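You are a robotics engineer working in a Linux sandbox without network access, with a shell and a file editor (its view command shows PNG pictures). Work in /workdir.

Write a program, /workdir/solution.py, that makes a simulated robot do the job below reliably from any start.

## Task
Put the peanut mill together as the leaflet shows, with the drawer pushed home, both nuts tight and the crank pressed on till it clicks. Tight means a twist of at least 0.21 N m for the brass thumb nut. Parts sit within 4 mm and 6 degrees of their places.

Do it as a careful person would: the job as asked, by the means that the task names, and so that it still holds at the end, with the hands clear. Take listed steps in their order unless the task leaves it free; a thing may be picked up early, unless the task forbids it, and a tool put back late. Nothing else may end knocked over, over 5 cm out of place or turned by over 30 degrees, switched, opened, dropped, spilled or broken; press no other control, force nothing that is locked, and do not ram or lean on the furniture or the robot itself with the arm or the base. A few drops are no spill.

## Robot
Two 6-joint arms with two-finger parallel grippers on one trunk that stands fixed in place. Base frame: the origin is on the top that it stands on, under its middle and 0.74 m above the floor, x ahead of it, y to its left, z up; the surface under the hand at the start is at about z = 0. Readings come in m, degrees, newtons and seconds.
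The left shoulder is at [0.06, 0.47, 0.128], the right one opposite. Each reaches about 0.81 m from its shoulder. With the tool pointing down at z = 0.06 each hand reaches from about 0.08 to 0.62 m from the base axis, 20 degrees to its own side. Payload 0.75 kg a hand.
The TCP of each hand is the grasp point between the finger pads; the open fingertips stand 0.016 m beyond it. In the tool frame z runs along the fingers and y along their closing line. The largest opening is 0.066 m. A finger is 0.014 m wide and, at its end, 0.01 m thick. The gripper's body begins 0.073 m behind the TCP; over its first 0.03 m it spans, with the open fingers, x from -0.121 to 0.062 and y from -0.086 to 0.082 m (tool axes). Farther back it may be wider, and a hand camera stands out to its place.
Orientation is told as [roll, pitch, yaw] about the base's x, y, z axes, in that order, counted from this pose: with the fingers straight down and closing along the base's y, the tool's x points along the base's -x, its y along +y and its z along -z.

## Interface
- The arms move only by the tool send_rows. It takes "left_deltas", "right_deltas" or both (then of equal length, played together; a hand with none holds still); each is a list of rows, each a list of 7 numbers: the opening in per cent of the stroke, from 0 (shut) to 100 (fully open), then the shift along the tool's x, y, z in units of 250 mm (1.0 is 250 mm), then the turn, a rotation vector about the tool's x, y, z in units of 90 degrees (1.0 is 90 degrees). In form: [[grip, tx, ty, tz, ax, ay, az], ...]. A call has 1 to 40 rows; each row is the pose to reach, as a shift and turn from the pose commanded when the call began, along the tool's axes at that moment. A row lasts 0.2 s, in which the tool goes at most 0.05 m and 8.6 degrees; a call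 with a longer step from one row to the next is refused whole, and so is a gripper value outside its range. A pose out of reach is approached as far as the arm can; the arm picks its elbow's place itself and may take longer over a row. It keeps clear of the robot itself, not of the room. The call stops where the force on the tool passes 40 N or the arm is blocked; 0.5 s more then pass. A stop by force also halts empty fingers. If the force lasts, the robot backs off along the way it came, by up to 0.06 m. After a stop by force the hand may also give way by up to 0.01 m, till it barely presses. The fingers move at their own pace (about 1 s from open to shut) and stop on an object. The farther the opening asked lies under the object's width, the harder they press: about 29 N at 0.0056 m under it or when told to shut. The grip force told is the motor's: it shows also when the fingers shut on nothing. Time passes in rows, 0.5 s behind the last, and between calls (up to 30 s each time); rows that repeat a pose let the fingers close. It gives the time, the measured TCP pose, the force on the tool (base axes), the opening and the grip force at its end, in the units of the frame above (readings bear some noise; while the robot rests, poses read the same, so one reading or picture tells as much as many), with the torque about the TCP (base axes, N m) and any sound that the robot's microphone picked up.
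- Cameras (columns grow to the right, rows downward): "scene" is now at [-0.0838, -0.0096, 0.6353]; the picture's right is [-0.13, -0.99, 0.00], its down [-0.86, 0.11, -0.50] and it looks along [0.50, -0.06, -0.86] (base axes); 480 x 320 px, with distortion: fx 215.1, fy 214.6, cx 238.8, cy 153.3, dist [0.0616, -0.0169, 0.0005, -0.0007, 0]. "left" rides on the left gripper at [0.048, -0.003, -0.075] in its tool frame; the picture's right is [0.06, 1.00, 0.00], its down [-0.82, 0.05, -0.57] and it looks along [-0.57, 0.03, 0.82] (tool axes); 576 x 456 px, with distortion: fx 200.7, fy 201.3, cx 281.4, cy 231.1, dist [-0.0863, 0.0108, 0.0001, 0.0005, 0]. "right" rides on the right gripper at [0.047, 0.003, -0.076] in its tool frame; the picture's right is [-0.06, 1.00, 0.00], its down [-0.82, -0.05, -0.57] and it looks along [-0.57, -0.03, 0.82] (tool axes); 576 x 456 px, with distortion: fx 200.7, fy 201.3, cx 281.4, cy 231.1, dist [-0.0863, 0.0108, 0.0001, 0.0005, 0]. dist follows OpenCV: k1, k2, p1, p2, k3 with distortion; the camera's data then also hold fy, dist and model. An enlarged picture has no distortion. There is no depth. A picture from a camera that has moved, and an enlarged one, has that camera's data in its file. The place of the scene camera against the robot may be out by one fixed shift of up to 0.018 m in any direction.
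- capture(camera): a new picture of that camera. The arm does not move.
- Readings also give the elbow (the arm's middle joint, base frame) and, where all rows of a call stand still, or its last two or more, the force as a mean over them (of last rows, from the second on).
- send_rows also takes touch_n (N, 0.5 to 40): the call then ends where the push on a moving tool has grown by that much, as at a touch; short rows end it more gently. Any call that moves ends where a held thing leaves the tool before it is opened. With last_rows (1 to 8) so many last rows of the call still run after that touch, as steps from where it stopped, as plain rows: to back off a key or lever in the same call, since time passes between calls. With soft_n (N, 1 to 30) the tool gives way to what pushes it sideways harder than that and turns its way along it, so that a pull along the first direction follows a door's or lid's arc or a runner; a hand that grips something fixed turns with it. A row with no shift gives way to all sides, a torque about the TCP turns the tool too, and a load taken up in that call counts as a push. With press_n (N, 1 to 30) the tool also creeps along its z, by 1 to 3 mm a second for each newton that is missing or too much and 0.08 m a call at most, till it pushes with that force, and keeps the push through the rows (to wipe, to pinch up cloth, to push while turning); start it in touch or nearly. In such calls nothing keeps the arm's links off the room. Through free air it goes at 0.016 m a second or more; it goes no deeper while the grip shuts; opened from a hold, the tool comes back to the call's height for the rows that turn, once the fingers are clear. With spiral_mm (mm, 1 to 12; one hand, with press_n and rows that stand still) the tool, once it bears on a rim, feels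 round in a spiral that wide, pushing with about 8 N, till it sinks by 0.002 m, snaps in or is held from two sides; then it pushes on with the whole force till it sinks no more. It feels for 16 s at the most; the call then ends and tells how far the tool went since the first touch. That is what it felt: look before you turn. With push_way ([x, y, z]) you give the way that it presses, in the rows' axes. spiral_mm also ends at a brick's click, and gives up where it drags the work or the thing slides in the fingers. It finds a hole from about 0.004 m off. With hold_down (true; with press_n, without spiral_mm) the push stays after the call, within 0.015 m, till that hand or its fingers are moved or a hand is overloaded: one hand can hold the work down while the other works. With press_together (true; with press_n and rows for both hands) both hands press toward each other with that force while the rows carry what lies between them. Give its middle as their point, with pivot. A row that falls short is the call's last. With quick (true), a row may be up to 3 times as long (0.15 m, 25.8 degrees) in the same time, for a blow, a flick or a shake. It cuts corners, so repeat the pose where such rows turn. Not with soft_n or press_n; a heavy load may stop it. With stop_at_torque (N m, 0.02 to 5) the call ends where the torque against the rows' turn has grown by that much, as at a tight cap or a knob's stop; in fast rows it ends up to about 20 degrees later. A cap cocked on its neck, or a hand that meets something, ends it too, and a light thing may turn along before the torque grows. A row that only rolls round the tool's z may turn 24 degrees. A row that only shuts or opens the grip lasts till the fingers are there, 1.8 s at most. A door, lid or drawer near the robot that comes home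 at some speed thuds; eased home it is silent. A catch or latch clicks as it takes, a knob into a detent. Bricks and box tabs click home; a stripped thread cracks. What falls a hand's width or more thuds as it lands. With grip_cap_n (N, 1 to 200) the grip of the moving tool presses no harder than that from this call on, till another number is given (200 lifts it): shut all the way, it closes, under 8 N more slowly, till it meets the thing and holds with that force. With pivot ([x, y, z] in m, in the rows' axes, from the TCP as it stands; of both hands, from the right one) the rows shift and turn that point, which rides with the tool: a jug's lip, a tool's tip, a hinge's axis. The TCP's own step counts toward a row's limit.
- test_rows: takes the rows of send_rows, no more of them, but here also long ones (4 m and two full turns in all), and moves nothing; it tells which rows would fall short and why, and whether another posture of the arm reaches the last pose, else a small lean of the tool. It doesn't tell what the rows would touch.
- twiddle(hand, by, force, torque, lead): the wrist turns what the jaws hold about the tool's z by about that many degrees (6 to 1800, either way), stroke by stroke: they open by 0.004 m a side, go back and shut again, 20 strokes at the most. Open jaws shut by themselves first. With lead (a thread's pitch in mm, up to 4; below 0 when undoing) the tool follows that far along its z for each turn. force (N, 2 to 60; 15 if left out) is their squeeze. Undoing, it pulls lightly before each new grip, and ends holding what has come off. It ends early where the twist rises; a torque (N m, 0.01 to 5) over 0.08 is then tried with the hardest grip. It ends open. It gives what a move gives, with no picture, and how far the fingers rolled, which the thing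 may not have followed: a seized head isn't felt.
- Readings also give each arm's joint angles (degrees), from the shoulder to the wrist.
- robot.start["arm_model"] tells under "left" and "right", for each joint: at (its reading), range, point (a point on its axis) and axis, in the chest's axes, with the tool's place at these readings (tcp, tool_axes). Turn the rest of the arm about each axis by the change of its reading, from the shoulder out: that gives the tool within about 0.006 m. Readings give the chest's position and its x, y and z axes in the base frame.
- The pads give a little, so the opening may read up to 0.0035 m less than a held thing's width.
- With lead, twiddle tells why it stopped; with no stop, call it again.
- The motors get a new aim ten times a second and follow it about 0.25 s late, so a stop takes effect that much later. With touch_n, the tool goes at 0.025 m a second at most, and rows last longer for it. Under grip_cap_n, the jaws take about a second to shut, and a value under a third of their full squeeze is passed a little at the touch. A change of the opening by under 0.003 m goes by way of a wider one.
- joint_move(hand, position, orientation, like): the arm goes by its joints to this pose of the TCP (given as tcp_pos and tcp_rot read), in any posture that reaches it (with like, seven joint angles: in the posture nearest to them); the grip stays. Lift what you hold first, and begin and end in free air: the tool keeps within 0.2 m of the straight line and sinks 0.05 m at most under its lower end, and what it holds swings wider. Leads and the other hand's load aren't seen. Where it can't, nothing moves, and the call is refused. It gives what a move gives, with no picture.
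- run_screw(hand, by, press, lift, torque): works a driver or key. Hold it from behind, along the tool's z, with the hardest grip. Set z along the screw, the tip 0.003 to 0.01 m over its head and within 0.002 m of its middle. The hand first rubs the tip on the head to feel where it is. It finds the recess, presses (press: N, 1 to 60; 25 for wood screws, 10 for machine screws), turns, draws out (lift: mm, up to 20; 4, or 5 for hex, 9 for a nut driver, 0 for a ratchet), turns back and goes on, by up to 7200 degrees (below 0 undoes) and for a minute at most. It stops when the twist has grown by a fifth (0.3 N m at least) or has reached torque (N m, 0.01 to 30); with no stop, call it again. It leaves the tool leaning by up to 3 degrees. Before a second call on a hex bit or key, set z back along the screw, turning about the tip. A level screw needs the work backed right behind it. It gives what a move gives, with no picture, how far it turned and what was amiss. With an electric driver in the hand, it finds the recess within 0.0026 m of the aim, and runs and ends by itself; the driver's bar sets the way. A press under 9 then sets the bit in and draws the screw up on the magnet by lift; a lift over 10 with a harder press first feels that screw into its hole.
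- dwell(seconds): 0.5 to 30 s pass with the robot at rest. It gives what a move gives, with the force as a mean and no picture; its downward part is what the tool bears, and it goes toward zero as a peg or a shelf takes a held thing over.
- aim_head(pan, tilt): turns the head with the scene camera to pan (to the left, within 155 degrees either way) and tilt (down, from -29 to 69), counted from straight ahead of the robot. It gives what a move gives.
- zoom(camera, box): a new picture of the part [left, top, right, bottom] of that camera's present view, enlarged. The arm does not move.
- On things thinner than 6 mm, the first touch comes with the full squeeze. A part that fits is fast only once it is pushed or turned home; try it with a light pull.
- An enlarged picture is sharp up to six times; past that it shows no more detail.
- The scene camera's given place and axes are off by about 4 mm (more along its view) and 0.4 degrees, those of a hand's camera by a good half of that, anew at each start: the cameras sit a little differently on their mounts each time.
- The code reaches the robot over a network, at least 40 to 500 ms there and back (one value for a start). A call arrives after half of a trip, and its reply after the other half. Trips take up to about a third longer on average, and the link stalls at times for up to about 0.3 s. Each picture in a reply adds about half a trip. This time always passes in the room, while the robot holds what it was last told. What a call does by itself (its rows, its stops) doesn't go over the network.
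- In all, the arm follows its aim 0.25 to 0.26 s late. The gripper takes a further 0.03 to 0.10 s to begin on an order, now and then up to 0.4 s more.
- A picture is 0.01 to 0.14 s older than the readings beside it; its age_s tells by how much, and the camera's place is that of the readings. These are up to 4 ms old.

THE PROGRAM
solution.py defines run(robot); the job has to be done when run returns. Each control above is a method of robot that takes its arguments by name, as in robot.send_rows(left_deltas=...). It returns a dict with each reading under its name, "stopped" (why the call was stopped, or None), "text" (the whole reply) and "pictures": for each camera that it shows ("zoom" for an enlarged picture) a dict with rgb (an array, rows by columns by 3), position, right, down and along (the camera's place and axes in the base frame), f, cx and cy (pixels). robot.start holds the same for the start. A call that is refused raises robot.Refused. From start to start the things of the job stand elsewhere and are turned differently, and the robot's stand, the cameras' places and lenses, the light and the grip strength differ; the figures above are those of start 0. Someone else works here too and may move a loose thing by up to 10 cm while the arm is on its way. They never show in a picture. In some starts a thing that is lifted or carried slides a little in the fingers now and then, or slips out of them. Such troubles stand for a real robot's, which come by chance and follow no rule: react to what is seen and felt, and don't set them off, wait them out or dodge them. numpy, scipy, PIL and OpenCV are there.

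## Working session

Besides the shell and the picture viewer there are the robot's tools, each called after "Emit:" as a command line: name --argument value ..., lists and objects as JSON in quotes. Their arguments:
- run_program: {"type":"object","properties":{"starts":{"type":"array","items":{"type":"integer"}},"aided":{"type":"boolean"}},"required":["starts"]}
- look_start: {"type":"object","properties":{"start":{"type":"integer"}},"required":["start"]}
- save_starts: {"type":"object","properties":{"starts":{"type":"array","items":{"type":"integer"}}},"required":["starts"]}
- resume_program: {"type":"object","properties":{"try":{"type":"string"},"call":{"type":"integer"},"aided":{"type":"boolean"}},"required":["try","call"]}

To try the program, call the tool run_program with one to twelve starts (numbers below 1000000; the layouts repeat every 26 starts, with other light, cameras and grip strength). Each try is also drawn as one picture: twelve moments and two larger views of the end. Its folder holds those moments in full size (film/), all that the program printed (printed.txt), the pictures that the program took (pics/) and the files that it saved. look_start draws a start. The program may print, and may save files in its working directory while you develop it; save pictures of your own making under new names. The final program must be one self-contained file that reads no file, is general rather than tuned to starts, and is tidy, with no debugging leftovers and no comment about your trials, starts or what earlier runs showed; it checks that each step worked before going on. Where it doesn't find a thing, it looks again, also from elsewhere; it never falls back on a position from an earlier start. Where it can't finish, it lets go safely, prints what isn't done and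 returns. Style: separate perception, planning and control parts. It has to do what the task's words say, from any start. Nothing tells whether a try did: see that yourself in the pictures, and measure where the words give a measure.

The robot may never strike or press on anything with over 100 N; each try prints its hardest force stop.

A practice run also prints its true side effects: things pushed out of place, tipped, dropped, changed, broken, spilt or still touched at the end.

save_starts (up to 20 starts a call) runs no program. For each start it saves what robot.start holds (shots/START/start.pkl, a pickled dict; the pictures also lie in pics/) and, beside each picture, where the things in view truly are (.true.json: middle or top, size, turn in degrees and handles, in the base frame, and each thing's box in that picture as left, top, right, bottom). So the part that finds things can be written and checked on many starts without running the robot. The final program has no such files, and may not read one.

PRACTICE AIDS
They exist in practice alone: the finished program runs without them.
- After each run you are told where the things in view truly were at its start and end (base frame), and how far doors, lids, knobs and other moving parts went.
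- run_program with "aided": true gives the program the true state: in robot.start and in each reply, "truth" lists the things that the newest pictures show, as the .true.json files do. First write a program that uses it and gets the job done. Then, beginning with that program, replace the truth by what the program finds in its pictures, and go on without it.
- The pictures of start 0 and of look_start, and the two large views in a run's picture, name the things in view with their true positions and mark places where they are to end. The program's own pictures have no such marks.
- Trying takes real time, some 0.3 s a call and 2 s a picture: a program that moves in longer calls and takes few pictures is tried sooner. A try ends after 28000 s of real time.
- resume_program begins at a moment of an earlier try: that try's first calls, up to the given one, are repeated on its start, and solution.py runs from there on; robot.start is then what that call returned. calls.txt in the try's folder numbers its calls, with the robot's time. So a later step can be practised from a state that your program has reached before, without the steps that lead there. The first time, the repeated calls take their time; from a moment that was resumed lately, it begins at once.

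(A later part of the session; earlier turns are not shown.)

```bash
cd /workdir; ls; ls dev; wc -l dev/*.py; cat dev/devtail.py; cat dev/trial_drop.py; cat dev/build.py
```

```text
dev
dev_bak1
dev_bak2
dev_bak3
dev_bak4
dev_bak5
dev_bak6
dev_bak7
lg
mont.py
pics
runs
shots
solution.py
start0
arm.py
base0.py
belief.py
build.py
bundle.py
cal_body.py
cal_dr.py
cal_fing.py
cal_parts.py
calib.py
devtail.py
dry.py
dv.py
edges.py
fake.py
geo.py
head.py
job.py
kin.py
link.py
mat.py
off.py
parts.py
plan.py
search.py
shapes.py
sight.py
solids.py
sub.py
t_search.py
trial_drop.py
trial_topple.py
   171 dev/arm.py
    36 dev/base0.py
   104 dev/belief.py
    13 dev/build.py
    42 dev/bundle.py
    27 dev/cal_body.py
    34 dev/cal_dr.py
    47 dev/cal_fing.py
    42 dev/cal_parts.py
    43 dev/calib.py
   136 dev/devtail.py
    67 dev/dry.py
    56 dev/dv.py
   260 dev/edges.py
    15 dev/fake.py
    85 dev/geo.py
    21 dev/head.py
   518 dev/job.py
    58 dev/kin.py
    35 dev/link.py
    49 dev/mat.py
    35 dev/off.py
   154 dev/parts.py
   211 dev/plan.py
   131 dev/search.py
   102 dev/shapes.py
   136 dev/sight.py
   143 dev/solids.py
     2 dev/sub.py
    15 dev/t_search.py
    31 dev/trial_drop.py
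    22 dev/trial_topple.py
  2841 total


# ============================ DEV ONLY ============================
import pickle as _pk, time as _time, traceback as _tb, base64 as _b64, zlib as _zl
np.set_printoptions(suppress=True, precision=2, linewidth=200)
class _D: calls=0; pics=0; job=None; log=open('log.txt','w'); views=[]; cur=None; truth=None
def _say(*a):
    print('[%d %.0fs]'%(_D.calls,_D.job.link.readings['clock'] if _D.job else 0),*a,file=_D.log,flush=True)
def _wrap(cls,name):
    def deco(f):
        orig=getattr(cls,name); setattr(cls,name,lambda self,*a,**k:f(orig,self,*a,**k))
    return deco
def _p6(P): return '%s %s'%((P.p*1000).round(1),np.degrees(rotvec_of(P.R)).round(1))
def _s6(s): return '%s %s'%((s[:3]*1000).round(1),np.degrees(s[3:]).round(1))
@_wrap(Link,'call')
def _(orig,self,name,**k):
    _D.calls+=1; r=orig(self,name,**k)
    if r.get('truth'): _D.truth=r['truth']
    extra=[l for l in r['text'].split('\n') if not l.startswith(('clock','left_','right_','chest','head pan','left joints','right joints'))]
    if name not in('zoom','capture') and (extra or r['stopped']): _say('   ',name,{a:b for a,b in k.items() if 'deltas' not in a and a!='push_way'},' / '.join(extra)[:500], '' if r['stopped'] is None or r['stopped'] in r['text'] else r['stopped'])
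    return r
def _held(self): return [_p6(self.belief.pose('body').inv()*self.belief.pose(n)) for n,p in self.belief.parent.items() if p==self.hand and n in SHAPES]
@_wrap(Arm,'follow')
def _(orig,self,path,touching=False,**k):
    goal=self.chain.forward(path[-1]); d=np.linalg.norm(goal.p-self.pose.p)*1000
    try: return orig(self,path,touching,**k)
    finally:
        R=self.link.readings
        _say('  move',self.hand[0],'T' if touching else ' ','%5.1f'%d,'to',(goal.p*1000).round(0),'err',_s6(self.pose.minus(goal)),'F',np.array(R[self.hand+'_force']).round(0),'gap %.1f'%(self.gap*1000),*_held(self),
             *(('dq',np.degrees(self.true_angles-path[-1]).round(2),self.friction.scale.round(2),np.degrees(self.friction.sag).round(1)) if DEV.get('dq') else ()))
@_wrap(Arm,'set_opening')
def _(orig,self,o):
    r=orig(self,o); _say('  grip',self.hand[0],'%.0f'%(o*1000),'gap %.1f'%(self.gap*1000),'force',r[self.hand+'_grip_force']); return r
@_wrap(Arm,'twist_until')
def _(orig,self,*a,**k):
    P=self.pose; ok=orig(self,*a,**k); r=self.link.readings
    _say('  twist',self.hand[0],ok,'turned',_s6(self.pose.minus(P)),'torque',r[self.hand+'_wrist_torque'],'gap %.1f'%(self.gap*1000),r[self.hand+'_grip_force']); _nuts(self); return ok
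def _nuts(arm):
    if DEV.get('nuts'):
        arm.link.call('capture',camera=arm.hand); _say('      nut',[(t['yaw'],t['tilt'],t['foot_top_z'][0]) for t in _D.truth if 'thumb' in t['name'] and np.linalg.norm(t['centre']-arm.pose.p)<.04])
@_wrap(Arm,'roll')
def _(orig,self,*a,**k):
    t=self.link.readings['clock']; tw=orig(self,*a,**k); r=self.link.readings
    _say('  roll',self.hand[0],[round(x[0]) for x in a[1:]],'pinch',_p6(self.belief.pose('body').inv()*self.pose*Pose(PINCH*EZ,TOOL_DOWN)),'F',np.array(r[self.hand+'_force']).round(0),'gap %.1f'%(self.gap*1000),r[self.hand+'_grip_force'],'%.1fs'%(r['clock']-t)); _nuts(self)
def _flush():
    if _D.cur is not None: cv2.imwrite('v%03d.jpg'%_D.cur[2],_D.cur[1]); _D.cur=None
@_wrap(Sight,'picture')
def _(orig,self,*a,**k):
    _flush(); v=orig(self,*a,**k); v.number=_D.calls
    _D.views.append((_D.calls,v.camera,_pk.dumps(_state(_D.job))))
    return v
_hunt=hunt_pose; _last=[]
def hunt_pose(*a,**k):
    f=_hunt(*a,**k); _last.append(f); return f
@_wrap(Sight,'measure')
def _(orig,self,view,name,slack=None,**kw):
    before=self.belief.pose(view.camera).inv()*self.belief.pose(name); _last.clear(); t=_time.time()
    ok=orig(self,view,name,slack,**kw)
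    cam=self.belief.pose(view.camera); view.pose=cam; now=self.belief.pose(name); step=now.minus(cam*before)
    rel='' if name in HANDS or name=='body' or not self.belief.knows('body') else 'in mill '+_p6(self.belief.pose('body').inv()*now)
    _say(' see',view.camera[:5],name,'OK' if ok else 'FAIL',' '.join('%.2f/%d'%(f.support,f.count) for f in _last),'moved',_s6(step),rel,'f%.0f %.1fs'%(view.f[0],_time.time()-t))
    if _D.cur is None or _D.cur[0] is not view:
        _flush(); _D.cur=[view,cv2.resize(view.rgb[:,:,::-1].copy(),None,fx=1.5,fy=1.5,interpolation=cv2.INTER_CUBIC),view.number]
    th=Thing(fingertips(self.link.gap(name)),now) if name in HANDS else self.thing(name)
    o=Outline(view,th,self.things(name))
    if len(o):
        for p in (o.in_picture(now)[0]+.5)*1.5-.5: cv2.circle(_D.cur[1],(int(p[0]*16),int(p[1]*16)),14,((255,255,0) if name=='body' else (0,255,0)) if ok else (0,0,255),-1,cv2.LINE_AA,4)
    return ok
@_wrap(Sight,'tell_apart')
def _(orig,self,hand,name,suspects,*parent):
    global hunt_pose
    keep=hunt_pose; fits=[]
    def hunt_pose(*a): f=keep(*a); fits.append(f); return f
    try: return orig(self,hand,name,suspects,*parent)
    finally:
        hunt_pose=keep; _pk.dump([(t.pose.p,t.pose.R) for t in suspects],open('suspects%d.pkl'%_D.calls,'wb'))
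        _say(' apart',name,(suspects[0].middle*1000).round(),' '.join('%.2f/%.0f'%(f.support,f.pose.lean) for f in sorted(fits[:len(suspects)],key=lambda f:-f.support)))
@_wrap(Planner,'way_to_right')
def _(orig,self,name,*a):
    hand,grasp,place=orig(self,name,*a); _say(' righting',hand,*[np.degrees(self.chains[hand].natural(p*grasp.tool)).round() for p in (self.belief.pose(name),place)],_p6(place)); return hand,grasp,place
def _state(job):
    b=job.belief
    return dict(x=b.x,P=b.P,slots=b.slots,nominal={k:(v.p,v.R) for k,v in b.nominal.items()},parent=b.parent,angles=b.angles,
                arms={h:(a.aim,a.opening,a.sense,vars(a.friction)) for h,a in job.arms.items()},gaps={h:job.link.gap(h) for h in HANDS},calls=_D.calls,
                extra={k:v for k,v in vars(job).items() if k not in('link','belief','sight','planner','arms','grasp','taken_from')},taken=job.taken_from and (job.taken_from.p,job.taken_from.R),
                grasp=job.grasp and {**vars(job.grasp),'tool':(job.grasp.tool.p,job.grasp.tool.R)})
def _restore(job,s):
    b=job.belief; b.x,b.P,b.slots,b.parent,b.angles=s['x'],s['P'],s['slots'],s['parent'],s['angles']; b.nominal={k:Pose(*v) for k,v in s['nominal'].items()}
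    for h,v in s['arms'].items():
        a=job.arms[h]; a.aim,a.opening=v[:2]
        if len(v)>2: a.sense=v[2]; vars(a.friction).update(v[3] if 'scale' in v[3] else {})
    if s.get('grasp'): job.grasp=Grasp(**{**s['grasp'],'tool':Pose(*s['grasp']['tool'])})
    job.taken_from=s.get('taken') and Pose(*s['taken'])
    _D.calls=s['calls']; vars(job).update(s['extra'])
    if 'homes' not in s['extra']: job.homes=DEV.get('homes') or {}
    if 'calibrated' not in s['extra']: job.calibrated=set(HANDS)
def checkpoint(label):
    st={k:v for k,v in _D.start.items() if k!='truth'}; st['pictures']={c:{**p,'rgb':np.zeros_like(p['rgb'])} for c,p in st['pictures'].items()}
    open('ck%d.bin'%_D.calls,'wb').write(_zl.compress(_pk.dumps((st,_state(_D.job))))); _say('=== checkpoint',_D.calls,label,'offsets',*[np.degrees(_D.job.belief.joint_error(h)).round(1) for h in HANDS])
def truth(*names):
    names=[" nut" if n=="nut" else n for n in names]
    for t in _D.truth or []:
        if any(n in t['name'] for n in names): _say('   truth',{k:v for k,v in t.items() if k not in('box','size')})
@_wrap(Job,'__init__')
def _(orig,self,robot):
    if DEV.get('state'):
        st,s=_pk.loads(_zl.decompress(_b64.b64decode(DEV['state']))); now=robot.start; robot.start=st; _D.start=st
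        orig(self,robot); _D.job=self; _restore(self,s)
        if 'clock' in now: self.link.readings=now
        else: self.link.readings=robot.dwell(seconds=0.5); _D.calls+=1
    else:
        _D.start=robot.start; orig(self,robot); _D.job=self
for _n in DEV.get('trace',()):
    def _mk(n):
        @_wrap(Job,n)
        def _(orig,self,*a,**k):
            if n in DEV.get('marks',()): checkpoint('%s %s'%(n,[x for x in a if isinstance(x,str)]))
            else: _say('---',n,[x for x in a if isinstance(x,str)])
            if n=='recover' and _D.truth:
                self.link.call('capture',camera='scene'); truth(a[0].split()[-1])
            try: return orig(self,*a,**k)
            except Trouble as e: _say('!!! trouble in',n,':',e); raise
    if hasattr(Job,_n): _mk(_n)
@_wrap(Job,'attempt')
def _(orig,self,step,name):
    if name in self.done: self.done.remove(name); return
    return orig(self,step,name)
_run=globals().get('trial',run)
def run(robot):
    t=_time.time()
    try: _run(robot)
    except Exception as e: _say(repr(e) if isinstance(e,Trouble) else _tb.format_exc()); print(_tb.format_exc()[-200:])
    finally:
        _flush()
        if _D.job: checkpoint('end')
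        _pk.dump(_D.views,open('views.pkl','wb')); _say('real time %.0f'%(_time.time()-t))
def trial(robot):
    job=Job(robot); job.survey('drawer'); r=np.random.default_rng(int(abs(job.belief.pose('body').p[0])*1e7))
    def tr(name):
        job.link.call('capture',camera='scene'); return [((np.array(t['centre'])*1000).round().tolist(),t['yaw'],t['tilt']) for t in _D.truth if (name.split()[-1] in t['name'].split()[-1])]
    travel=Job.travel; left=dict(DROPS)
    def dropping(job,hand,goal):
        name=job.load(hand); import sys
        if name is None or not left.get(name) or sys._getframe(2).f_code.co_name in('stand_up','put_back') or sys._getframe(3).f_code.co_name in('stand_up','put_back'): return travel(job,hand,goal)
        left[name]-=1
        arm=job.arms[hand]; path=job.planner.route(hand,goal,arm.gap,name); k=max(1,int(len(path)*r.uniform(.15,.5)))
        arm.follow(path[:k]); P=job.belief.pose(name)
        tilt={'crank':about(P.R[:,1],r.choice([-35,35]))}.get(name,about(about(EZ,r.uniform(0,360))@EX,35 if 'nut' in name else 10))
        to=Pose(P.p,tilt@P.R)*job.holding(hand,name)
        if P.p[2]>.06 and job.planner.cost(hand,[to],.05,job.planner.obstacles(hand,name))<2: arm.glide(to,speed=.1)
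        arm.set_opening(job.grasp.opening); arm.glide(arm.pose.shifted(.03*EZ),speed=.1); arm.set_opening(0.0)
        _say('DROP',name,'from',(P.p*1000).round()); raise Trouble('injected drop')
    Job.travel=dropping
    locate=Job.locate
    def located(job,name,*a):
        t=_time.time()
        try: locate(job,name,*a); _say('DROP believed',name,(job.sight.thing(name).middle*1000).round(),round(job.belief.pose(name).lean),'%.0fs'%(_time.time()-t))
        finally: _say('DROP true',tr(name))
    Job.locate=located
    stand=Job.stand_up
    def stood(job,name): _say('DROP fallen',name,(job.sight.thing(name).middle*1000).round(),round(job.belief.pose(name).lean),tr(name)); stand(job,name)
    Job.stand_up=stood
    Job.screw=lambda *a:None
    seated=Job.check_seated
    Job.check_seated=lambda job,hand,name: None if name in NUTS else seated(job,hand,name)
    job.assemble()
DROPS={'drawer':1,'ring':1,'spindle':1,'hopper':1,'near nut':1,'far nut':1,'cover':1,'crank':1}
"""build.py [final | dev] [trial file] [checkpoint file]"""
import sys,base64,os
sys.argv[2:]=[a if a=='-' else os.path.abspath(a) for a in sys.argv[2:]]; os.chdir('/workdir/dev')
mods='head geo mat solids shapes edges search belief sight kin plan parts link arm job'.split()
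src='\n\n'.join(open(m+'.py').read().rstrip('\n')+'\n' for m in mods)
if sys.argv[1]=='dev':
    DEV=dict(trace='survey inspect stand_up calibrate lift release fit_drawer push_drawer_home stack check_seated fit_nut hand_over press_crank screw recover put_down put_back inspect_mill fit_crank clear_away'.split(),
             marks='calibrate fit_drawer push_drawer_home stack fit_nut hand_over fit_crank screw recover stand_up'.split(),dq=os.environ.get('DQ'),nuts=os.environ.get('NUTS'))
    if len(sys.argv)>2 and sys.argv[2]!='-': src+='\n\n'+open(sys.argv[2]).read()
    if len(sys.argv)>3: DEV['state']=base64.b64encode(open(sys.argv[3],'rb').read()).decode()
    src+='\nDEV=%r\n'%DEV+open('devtail.py').read()
open('/workdir/solution.py','w').write(src)
compile(src,'solution.py','exec'); print('built',len(src.split('\n')),'lines')
```

```bash
cd /workdir; cat dev/job.py
```

```text
# ----------------------------------------------------------------------------
# The job
# ----------------------------------------------------------------------------
TRIES = 7
STROKE, FREE_STROKES, MOST_STROKES = 64.0, 34, 70
THREAD_START, DESCENT, TIGHT = 108 * MM, 1.25 * MM * STROKE / 360, 0.22
SEEN_FROM_ABOVE = ("drawer", "hopper", "cover", "crank")
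REST = {"left": Pose((0.30, 0.40, 0.24), tool_axes(-15)), "right": Pose((0.30, -0.36, 0.24), tool_axes(25))}
OVERVIEW = {"left": Pose((0.20, 0.22, 0.25), tool_axes(-50)), "right": Pose((0.20, -0.22, 0.25), tool_axes(50))}


class Job:
    def __init__(self, robot):
        self.link = Link(robot)
        self.belief = self.link.belief
        self.sight = Sight(self.link)
        self.planner = Planner(self.sight)
        self.arms = {hand: Arm(self.link, hand) for hand in HANDS}
        self.grasp, self.taken_from, self.homes = None, None, {}
        self.calibrated, self.done = set(), []

    # Looking ----------------------------------------------------------------
    def survey(self, needed):
        """Find the mill and the loose parts from above. For what is needed, look again and through the hands."""
        loose = [name for name in SEARCH_ORDER if name not in self.done and not self.is_held(name)]
        missing = self.sight.take_stock("scene", loose)
        if missing:
            for hand in HANDS:
                self.rest(hand)
            missing = self.sight.take_stock("scene", missing)
        for hand in HANDS:
            if {"body", needed} & set(missing) and self.load(hand) is None:
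                self.travel(hand, OVERVIEW[hand])
                missing = self.sight.take_stock(hand, missing, [hand])
                self.rest(hand)
        if "body" in missing:
            raise Trouble("the mill is not to be seen")

    def inspect(self, name):
        """Find out from close by how a part lies that may have fallen over."""
        for half in own_half_first(name):
            for hand in HANDS:
                self.rest(hand)
            for suspects in self.sight.suspects(name, half)[:4]:
                self.use(half)
                self.arms[half].opening = FULL_GAP
                self.travel(half, self.planner.viewpoint(half, suspects[0].middle))
                if self.sight.tell_apart(half, name, suspects):
                    return

    def calibrate(self, hand):
        """Show the mill and the fingers to the hand's camera."""
        self.travel(hand, self.planner.viewpoint(hand, self.belief.pose("body").p))
        tips = self.belief.pose(hand)([(0, y, z) for y in (-0.045, 0.045) for z in (0, 0.02)])
        view = self.sight.picture(hand, np.r_[self.sight.thing("body").cloud(0.05), tips], 15 * MM)
        if not (self.sight.measure(view, hand) and self.sight.measure(view, "body", NUDGED)):
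            raise Trouble("the mill is not where it was")

    def inspect_mill(self, name):
        """Look whether a part has come to rest on its way into the mill."""
        mill = self.belief.pose("body")
        self.sight.tell_apart("scene", name, [Thing(SHAPES[name].solids, mill * pose) for pose in way_in(name)], "body")

    def sees(self, hand, name, slack):
        view = self.sight.picture(hand, self.sight.thing(name).cloud(0.02), 14 * MM)
        return self.sight.measure(view, name, slack)

    def look_at(self, hand, name, slack=NUDGED):
        if not self.sees(hand, name, slack):
            self.belief.forget(name)
            raise Trouble(f"the {name} is not where it was")

    def look_at_work(self, hand, name):
        """Measure the held part against the mill, from the hand and, where it shows, from above."""
        seat, seen = SEATS[name], set()
        target = seat.place.p * vec(1, 1, 0)
        around = self.belief.pose("body")([target + vec(x, y, 73) * MM for x in (-50, 50) for y in (-50, 50)])
        points = np.r_[self.sight.thing(name).cloud(0.02), around]
        for camera in (hand, "scene") if name in SEEN_FROM_ABOVE else (hand,):
            if camera == "scene":
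                points = np.r_[points, self.sight.thing("body").cloud(0.05)]
            view = self.sight.picture(camera, points, 8 * MM)
            for part, slack in (("body", NUDGED), *((guide, ROCKED) for guide in seat.guides), (name, SLIPPED)):
                if self.sight.measure(view, part, slack):
                    seen.add(part)
        if name not in seen or len(seen) < 2:
            raise Trouble(f"the mill or the {name} is not to be seen")

    def check_seated(self, hand, name):
        """Look whether the part sits in its place; in case of doubt look from above as well."""
        seat = self.belief.pose("body") * SEATS[name].place
        self.belief.put(name, Pose(seat.p, self.belief.pose("body").R @ self.squared(name)), spread(1.2, 1.5, 2), "body")
        for camera in (hand, "scene"):
            view = self.sight.picture(camera, self.sight.thing(name).cloud(0.02), 30 * MM if camera == hand else 0.07)
            self.sight.measure(view, "body")
            if self.sight.measure(view, name, SLIPPED) and self.is_seated(name):
                return
            self.rest(hand)
        raise Trouble(f"the {name} does not sit in its place")

    # What is known ----------------------------------------------------------
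    def load(self, hand):
        return next((name for name in SEATS if self.belief.parent.get(name) == hand), None)

    def is_held(self, name):
        return self.belief.parent.get(name) in HANDS

    def holding(self, hand, name):
        """The tool's pose in the frame of the part that it holds."""
        return self.belief.pose(name).inv() * self.belief.pose(hand)

    def has_swung(self, hand, name):
        """Whether a held part has turned so far in the fingers that it has to be taken anew."""
        return np.linalg.norm(self.holding(hand, name).minus(self.grasp.tool)[3:]) > np.radians(12)

    def in_mill(self, name):
        return self.belief.pose("body").inv() * self.belief.pose(name)

    def level(self, name):
        return level_of(name, self.in_mill(name))

    def squared(self, name):
        """The nearest turn in the mill's frame at which the part fits its place."""
        yaw, period = self.in_mill(name).yaw, SHAPES[name].period
        return about(EZ, yaw - wrap(yaw, period) if period else yaw)

    def is_seated(self, name):
        miss = self.in_mill(name).minus(Pose(SEATS[name].place.p, self.squared(name)))
        return np.linalg.norm(miss[:3]) < 3.4 * MM and np.linalg.norm(miss[3:]) < np.radians(5)

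    def has_entered(self, name):
        """Whether the part has been let go somewhere along its way in."""
        return (not self.is_held(name) and off_line(name, self.in_mill(name)) < 6 * MM
                and self.level(name) < SEATS[name].entries[-1] + 1 * MM)

    # Moving -----------------------------------------------------------------
    def travel(self, hand, goal):
        arm = self.arms[hand]
        arm.follow(self.planner.route(hand, goal, max(arm.gap, arm.opening), self.load(hand)))
        arm.glide(goal, speed=0.07)

    def at_rest(self, hand):
        return np.linalg.norm(self.arms[hand].pose.p - REST[hand].p) < 0.05

    def rest(self, hand):
        if not self.at_rest(hand):
            self.travel(hand, REST[hand])

    def use(self, hand):
        """Get the other hand out of the way, and this one ready for work."""
        self.rest(HANDS[hand == "left"])
        if hand not in self.calibrated:
            self.calibrate(hand)
            self.calibrated.add(hand)

    def reach(self, hand, name, grasp):
        """Put the open fingers around a part."""
        arm = self.arms[hand]
        self.grasp, arm.opening = grasp, grasp.opening
        self.travel(hand, backed_off(self.belief.pose(name) * grasp.tool, grasp.standoff))
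        self.look_at(hand, name)
        arm.settle(backed_off(self.belief.pose(name) * grasp.tool, 0.6 * grasp.standoff), 3 * MM)
        self.look_at(hand, name)
        goal = self.belief.pose(name) * grasp.tool
        self.planner.failed_grasps.append(goal)
        arm.glide(goal, speed=0.03, touching=True)
        if (goal.p - arm.pose.p) @ goal.R[:, 2] > 5 * MM:
            raise Trouble(f"the fingers do not get down to the {name}")
        arm.settle(goal, speed=0.03)

    def is_gripping(self, hand):
        return abs(self.arms[hand].gap - self.grasp.width) < 2.6 * MM

    def lift(self, hand, name, grasp):
        arm = self.arms[hand]
        self.reach(hand, name, grasp)
        arm.set_opening(0.0)
        if not self.is_gripping(hand):
            raise Trouble(f"the {name} is not in the fingers")
        self.planner.failed_grasps.clear()
        if self.belief.parent[name] is None:
            self.taken_from = self.belief.pose(name)
            self.homes.setdefault(name, self.taken_from.p)
        self.belief.put(name, self.belief.pose(name), spread(1.5, 2, 2), hand)
        arm.glide(arm.pose.shifted(30 * MM * EZ))

    def pick(self, hand, name, later_cost=lambda grasp: 0.0):
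        """Lift a part in the least awkward way, unless the hand has it already."""
        if self.load(hand) != name:
            self.lift(hand, name, self.planner.best_grasp(hand, name, self.belief.pose(name), later_cost)[1])

    def release(self, hand, name, onto=None):
        arm, grasp = self.arms[hand], self.grasp
        self.belief.put(name, self.belief.pose(name), spread(1.5, 1.5, 2), onto)
        arm.set_opening(min(grasp.opening, grasp.width + 16 * MM))
        arm.glide(backed_off(arm.pose, grasp.standoff), speed=0.05)

    def put_down(self, hand, name, place):
        arm = self.arms[hand]

        def tool(lift):
            return place.shifted(lift * EZ) * self.holding(hand, name)

        self.travel(hand, tool(30 * MM))
        self.sees(hand, name, SLIPPED)
        arm.glide(tool(12 * MM))
        for lift in vec(2, -2, -5, -8) * MM:
            arm.glide(tool(lift), speed=0.015, touching=True)
            if arm.pose.p[2] - tool(lift).p[2] > 1.5 * MM and lift < 0:
                break
        self.release(hand, name)

    def put_back(self, hand):
        """Put the held part down where it came from or, if it topples easily, on the bare table."""
        name, place = self.load(hand), self.taken_from
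        if name == "spindle" or name in NUTS:
            place = self.planner.meeting_place(name, hand, replace(self.grasp, tool=self.holding(hand, name)), hand)
        self.put_down(hand, name, place)

    def able_hand(self, name, liked):
        """The hand that holds the part or reaches it; the liked one if both do."""
        if self.is_held(name):
            return self.belief.parent[name]
        return min(HANDS, key=lambda hand: self.planner.best_grasp(hand, name, self.belief.pose(name))[0]
                   - AWKWARD * (hand == liked))

    def hand_over(self, name, taker):
        """Get a nut into a hand, held from straight above. If it stands badly for that, it is moved first."""
        for _ in range(3):
            giver = self.able_hand(name, taker)
            self.use(giver)
            self.pick(giver, name, lambda grasp: regrasp_cost(grasp) * (giver == taker))
            if giver == taker and not regrasp_cost(self.grasp):
                return
            self.put_down(giver, name, self.planner.meeting_place(name, giver, self.grasp, taker))
            self.rest(giver)
        raise Trouble(f"the {taker} hand cannot take the {name}")

    def choose_nuts(self):
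        """The nuts are alike: the one that the left hand takes more easily becomes the near one."""
        if all(self.belief.knows(name) and self.belief.parent[name] is None for name in NUTS):
            near, far = (self.planner.best_grasp("left", name, self.belief.pose(name), regrasp_cost)[0] for name in NUTS)
            if far < near:
                self.belief.swap(*NUTS)

    def stand_up(self, name):
        vacated = [self.homes[part] for part in ("ring", "hopper", "cover") if part in self.done][-1:]
        hand, grasp, place = self.planner.way_to_right(name, vacated)
        self.use(hand)
        self.lift(hand, name, grasp)
        self.put_down(hand, name, place)
        self.rest(hand)
        self.belief.forget(name)

    # Fitting ----------------------------------------------------------------
    def aiming(self, hand, name, azimuth):
        """A function for the tool's pose that has the held part upright over its seat, at a given level."""
        seat = SEATS[name]

        def tool(level, aside=(0, 0)):
            middle = self.in_mill("spindle")(EZ * 0.11) if "spindle" in seat.guides else seat.place.p
            place = self.belief.pose("body") * Pose(np.r_[middle[:2] + aside, level])
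            return tool_for(place, self.holding(hand, name), azimuth)

        return tool

    def bring(self, hand, name, azimuth=None):
        """Take a part and hold it over its seat. Returns the function that aims it."""
        seat, mill = SEATS[name], self.belief.pose("body")
        if azimuth is None and not SHAPES[name].period:
            azimuth = bearing(self.arms[hand].chain.shoulder, mill(seat.place.p))
        self.pick(hand, name, lambda grasp: 0.0 if azimuth is not None else sum(self.planner.strain(
            hand, (mill * seat.place).shifted(EZ * lift) * grasp.tool) for lift in (0, 0.23 - seat.place.p[2])))
        tool = self.aiming(hand, name, azimuth)
        self.travel(hand, tool(seat.hover))
        self.look_at_work(hand, name)
        if self.has_swung(hand, name):
            raise Trouble(f"the {name} has swung in the fingers")
        return tool

    def line_up(self, hand, name, tool, entry):
        """Bring the held part to just above the level at which it has to find its way."""
        arm = self.arms[hand]
        if self.level(name) > entry + 30 * MM:
            arm.glide(tool(entry + 20 * MM), speed=0.05)
        arm.glide(tool(min(self.level(name), entry + 16 * MM)), tool(entry + 5 * MM), speed=0.03)
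        self.look_at_work(hand, name)

    def feed(self, hand, name, tool, goal, enough=3.5 * MM):
        """Feed the held part in to that level. Where it catches, look again and feel around for the way."""
        arm = self.arms[hand]
        for radius in vec(0, 1.3, 2.0, 2.0, 2.8, 0) * MM:
            if radius:
                level = self.level(name) - 3 * MM
                circle = [radius * vec(np.cos(a), np.sin(a)) for a in np.linspace(0, 2 * np.pi, 9)]
                arm.glide(*[tool(level, aside) for aside in ((0, 0), *circle, (0, 0))], speed=0.01, touching=True)
            while self.level(name) > goal + enough:
                aim = max(goal, self.level(name) - 12 * MM)
                arm.glide(tool(self.level(name) - 1 * MM), tool(aim), speed=0.02, touching=True)
                if aim == goal or self.level(name) > aim + 3.5 * MM:
                    break
            self.look_at_work(hand, name)
            if self.level(name) < goal + enough:
                return
        way_out = np.linspace(self.level(name), SEATS[name].hover, 6)
        arm.glide(*[tool(level) for level in way_out], speed=0.03, touching=True)
        raise Trouble(f"the {name} does not find its way")

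    # The steps --------------------------------------------------------------
    def fit_drawer(self, name, hand="left"):
        self.use(hand)
        if not self.has_entered(name):
            self.insert_drawer(hand, name)
        self.push_drawer_home(hand, name)
        self.check_seated(hand, name)

    def insert_drawer(self, hand, name):
        arm, hover = self.arms[hand], SEATS[name].hover
        self.pick(hand, name, lambda grasp: self.planner.drawer_pitch(hand, grasp.tool)[0])
        pitch = self.planner.drawer_pitch(hand, self.holding(hand, name))[1]

        def tool(level, aside=(0, 0)):
            return self.belief.pose("body") * drawer_entry(level, pitch).shifted((0, *aside)) * self.holding(hand, name)

        self.travel(hand, tool(hover, (0, 20 * MM)))
        self.look_at_work(hand, name)
        arm.settle(tool(hover))
        self.look_at_work(hand, name)
        arm.settle(tool(4 * MM))
        self.feed(hand, name, tool, -12 * MM)
        self.feed(hand, name, tool, -50 * MM)
        arm.glide(tool(self.level(name), (0, -3.5 * MM)), speed=0.015, touching=True)
        self.release(hand, name, "body")

    def push_drawer_home(self, hand, name):
        """Push against the drawer's front with the fingers shut."""
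        arm, home = self.arms[hand], SEATS[name].place

        def short():
            return home.p[0] - self.in_mill(name).p[0]

        def tool(distance):
            return self.belief.pose("body") * drawer_push(distance, *way)

        way = self.planner.way_to_push(hand, short())
        arm.set_opening(0.0)
        self.travel(hand, tool(short() + 8 * MM).shifted(30 * MM * EZ))
        self.look_at(hand, name, SLIPPED)
        arm.settle(tool(short() + 7 * MM), 2 * MM)
        for distance in (short() / 2, 4 * MM, -12 * MM):
            arm.glide(tool(distance), speed=0.015, touching=True)
        self.belief.put(name, self.belief.pose("body") * home, SLIPPED, "body")
        arm.glide(tool(10 * MM))
        arm.glide(tool(10 * MM).shifted(45 * MM * EZ), speed=0.08)
        arm.set_opening(FULL_GAP)

    def stack(self, name):
        """Take a part and lower it onto the mill."""
        hand = self.able_hand(name, "right")
        self.use(hand)
        seat, tool = SEATS[name], self.bring(hand, name)
        for entry in seat.entries:
            if self.level(name) > entry + 7 * MM:
                self.line_up(hand, name, tool, entry)
            if entry > seat.place.p[2] + 10 * MM:
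                self.feed(hand, name, tool, entry - 6 * MM)
        self.feed(hand, name, tool, seat.place.p[2] - 1.5 * MM, enough=4.2 * MM)
        self.release(hand, name, "body")
        self.check_seated(hand, name)

    def fit_nut(self, name):
        side = np.sign(SEATS[name].place.p[1])
        hand, inward = "left" if side > 0 else "right", self.belief.pose("body").yaw - 90 * side
        if self.has_entered(name):
            self.use(hand)
            self.reach(hand, name, nut_grasp(inward - self.belief.pose(name).yaw))
        else:
            self.choose_nuts()
            self.hand_over(name, hand)
            tool = self.bring(hand, name, inward + STROKE / 2)
            self.line_up(hand, name, tool, SEATS[name].entries[0])
            self.feed(hand, name, tool, THREAD_START - 2.5 * MM, enough=3.6 * MM)
        self.screw(hand, name, side)
        self.release(hand, name, "body")
        self.check_seated(hand, name)

    def screw(self, hand, name, side):
        """Run the nut down in strokes that keep the fingers off the hopper, and prove that it is tight."""
        arm, seat = self.arms[hand], SEATS[name].place
        loose, light = self.grasp.width + 7 * MM, self.grasp.width - 3 * MM

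        def tool(strokes):
            height = max(seat.p[2], THREAD_START - strokes * DESCENT)
            return self.belief.pose("body") * Pose(np.r_[seat.p[:2], height]) * nut_grasp(-90 * side).tool

        def back(azimuth=STROKE / 2):
            return -wrap(bearing(tool(0).R[:, 0], (0, 0)) + azimuth - bearing(arm.pose.R[:, 0], (0, 0))), loose

        made = 1 if self.load(hand) else max(1, round((THREAD_START - self.level(name)) / DESCENT))
        if self.load(hand):
            arm.roll(tool(0).shifted(-1.5 * MM * EZ), (STROKE, 0.0))
        self.belief.put(name, self.belief.pose("body") * seat.shifted(4 * MM * EZ), spread((0.5, 0.5, 4), 1, 2), "body")
        for strokes in range(min(made, FREE_STROKES - 3), FREE_STROKES, 3):
            arm.roll(tool(strokes + 1), back(), *[(STROKE, light), (-STROKE, loose)] * 3)
        proofs = 0
        for _ in range(FREE_STROKES, MOST_STROKES):
            proofs = proofs + 1 if arm.twist_until(TIGHT, STROKE) else 0
            if not self.is_gripping(hand):
                raise Trouble(f"the {name} has left its stud")
            arm.roll(tool(FREE_STROKES), back(STROKE / 2 if proofs < 2 else 0))
            if proofs == 2:
                return
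        raise Trouble(f"the {name} does not get tight")

    def fit_crank(self, name, hand="right"):
        self.use(hand)
        if not self.link.has_clicked:
            self.press_crank(hand, name)
        self.check_seated(hand, name)

    def press_crank(self, hand, name):
        arm, seat = self.arms[hand], SEATS[name]
        tool = self.bring(hand, name)
        self.line_up(hand, name, tool, seat.entries[0])
        self.feed(hand, name, tool, seat.entries[0] - 6 * MM)
        for beyond in vec(-2, 2, 5, 8, 12, 16) * MM:
            if not self.link.has_clicked:
                arm.glide(tool(seat.place.p[2] - beyond), speed=0.015, touching=True)
        arm.glide(tool(self.level(name) + 0.5 * MM), speed=0.015, touching=True)
        if not self.link.has_clicked:
            raise Trouble("the crank does not click")
        self.release(hand, name, "body")

    # The whole job ----------------------------------------------------------
    def recover(self, name, may_have_fallen):
        """Get the empty hands clear after a step has failed, and find out where things are."""
        for hand, arm in self.arms.items():
            if self.load(hand) and not self.is_gripping(hand):
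                self.belief.put(name, self.belief.pose(name), SLIPPED, "body")
                may_have_fallen = True
            if self.load(hand) and (not self.sees(hand, name, 9 * SLIPPED) or self.has_swung(hand, name)):
                self.put_back(hand)
                may_have_fallen = True
            if not self.load(hand) and not self.at_rest(hand):
                arm.set_opening(max(arm.opening, min(arm.gap + 12 * MM, FULL_GAP)))
                if arm.pose.p[2] < 0.22:
                    arm.glide(backed_off(arm.pose, 30 * MM), speed=0.25)
                self.rest(hand)
        if self.belief.knows(name) and not self.is_held(name) and not self.has_entered(name):
            self.belief.forget(name)
        self.locate(name, may_have_fallen)

    def locate(self, name, may_have_fallen=False):
        """Find a part; if it has fallen over, stand it up again."""
        for _ in range(4):
            self.survey(name)
            if not self.belief.knows(name):
                self.inspect_mill(name)
            if not self.belief.knows(name) or (may_have_fallen and self.belief.parent[name] is None):
                self.inspect(name)
            if not self.belief.knows(name):
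                raise Trouble(f"the {name} is not to be seen")
            if name not in HOLDS or self.is_held(name) or self.belief.pose(name).lean < FALLEN_OVER:
                return
            self.stand_up(name)
            may_have_fallen = True
        raise Trouble(f"the {name} does not stay upright")

    def attempt(self, step, name):
        for attempt in range(TRIES):
            try:
                if attempt:
                    self.recover(name, may_have_fallen=attempt % 3 == 0)
                elif not self.belief.knows(name):
                    self.locate(name)
                return step(name)
            except Trouble:
                if attempt == TRIES - 1:
                    raise

    def clear_away(self):
        """Put back what a hand still holds, and get the hands clear."""
        for hand, arm in self.arms.items():
            for _ in range(2):
                with suppress(Trouble):
                    if self.load(hand) and self.is_gripping(hand):
                        self.put_back(hand)
            with suppress(Trouble):
                if arm.squeeze > 3:
                    arm.set_opening(min(arm.gap + 12 * MM, FULL_GAP))
                self.rest(hand)

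    def out_of_place(self):
        """The parts in view that a last look from above does not find in their places."""
        for hand in HANDS:
            self.rest(hand)
        view = self.sight.picture("scene", np.concatenate([self.sight.thing(name).cloud(0.05) for name in SHAPES]), 0.01)
        self.sight.measure(view, "body", NUDGED)
        return [name for name in SEEN_FROM_ABOVE if not (self.sight.measure(view, name, SLIPPED) and self.is_seated(name))]

    def assemble(self):
        steps = {"drawer": self.fit_drawer, "ring": self.stack, "spindle": self.stack, "hopper": self.stack,
                 "near nut": self.fit_nut, "far nut": self.fit_nut, "cover": self.stack, "crank": self.fit_crank}
        try:
            for name, step in steps.items():
                self.attempt(step, name)
                self.done.append(name)
                self.link.sounds = ""
            doubtful = self.out_of_place()
            print(f"Fitted, but not seen in place: {', '.join(doubtful)}" if doubtful else "The mill is put together.")
        except Trouble as trouble:
            print(f"Stopped, because {trouble}. Not fitted:", ", ".join(name for name in steps if name not in self.done))
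        finally:
            self.clear_away()


def run(robot):
    Job(robot).assemble()
```

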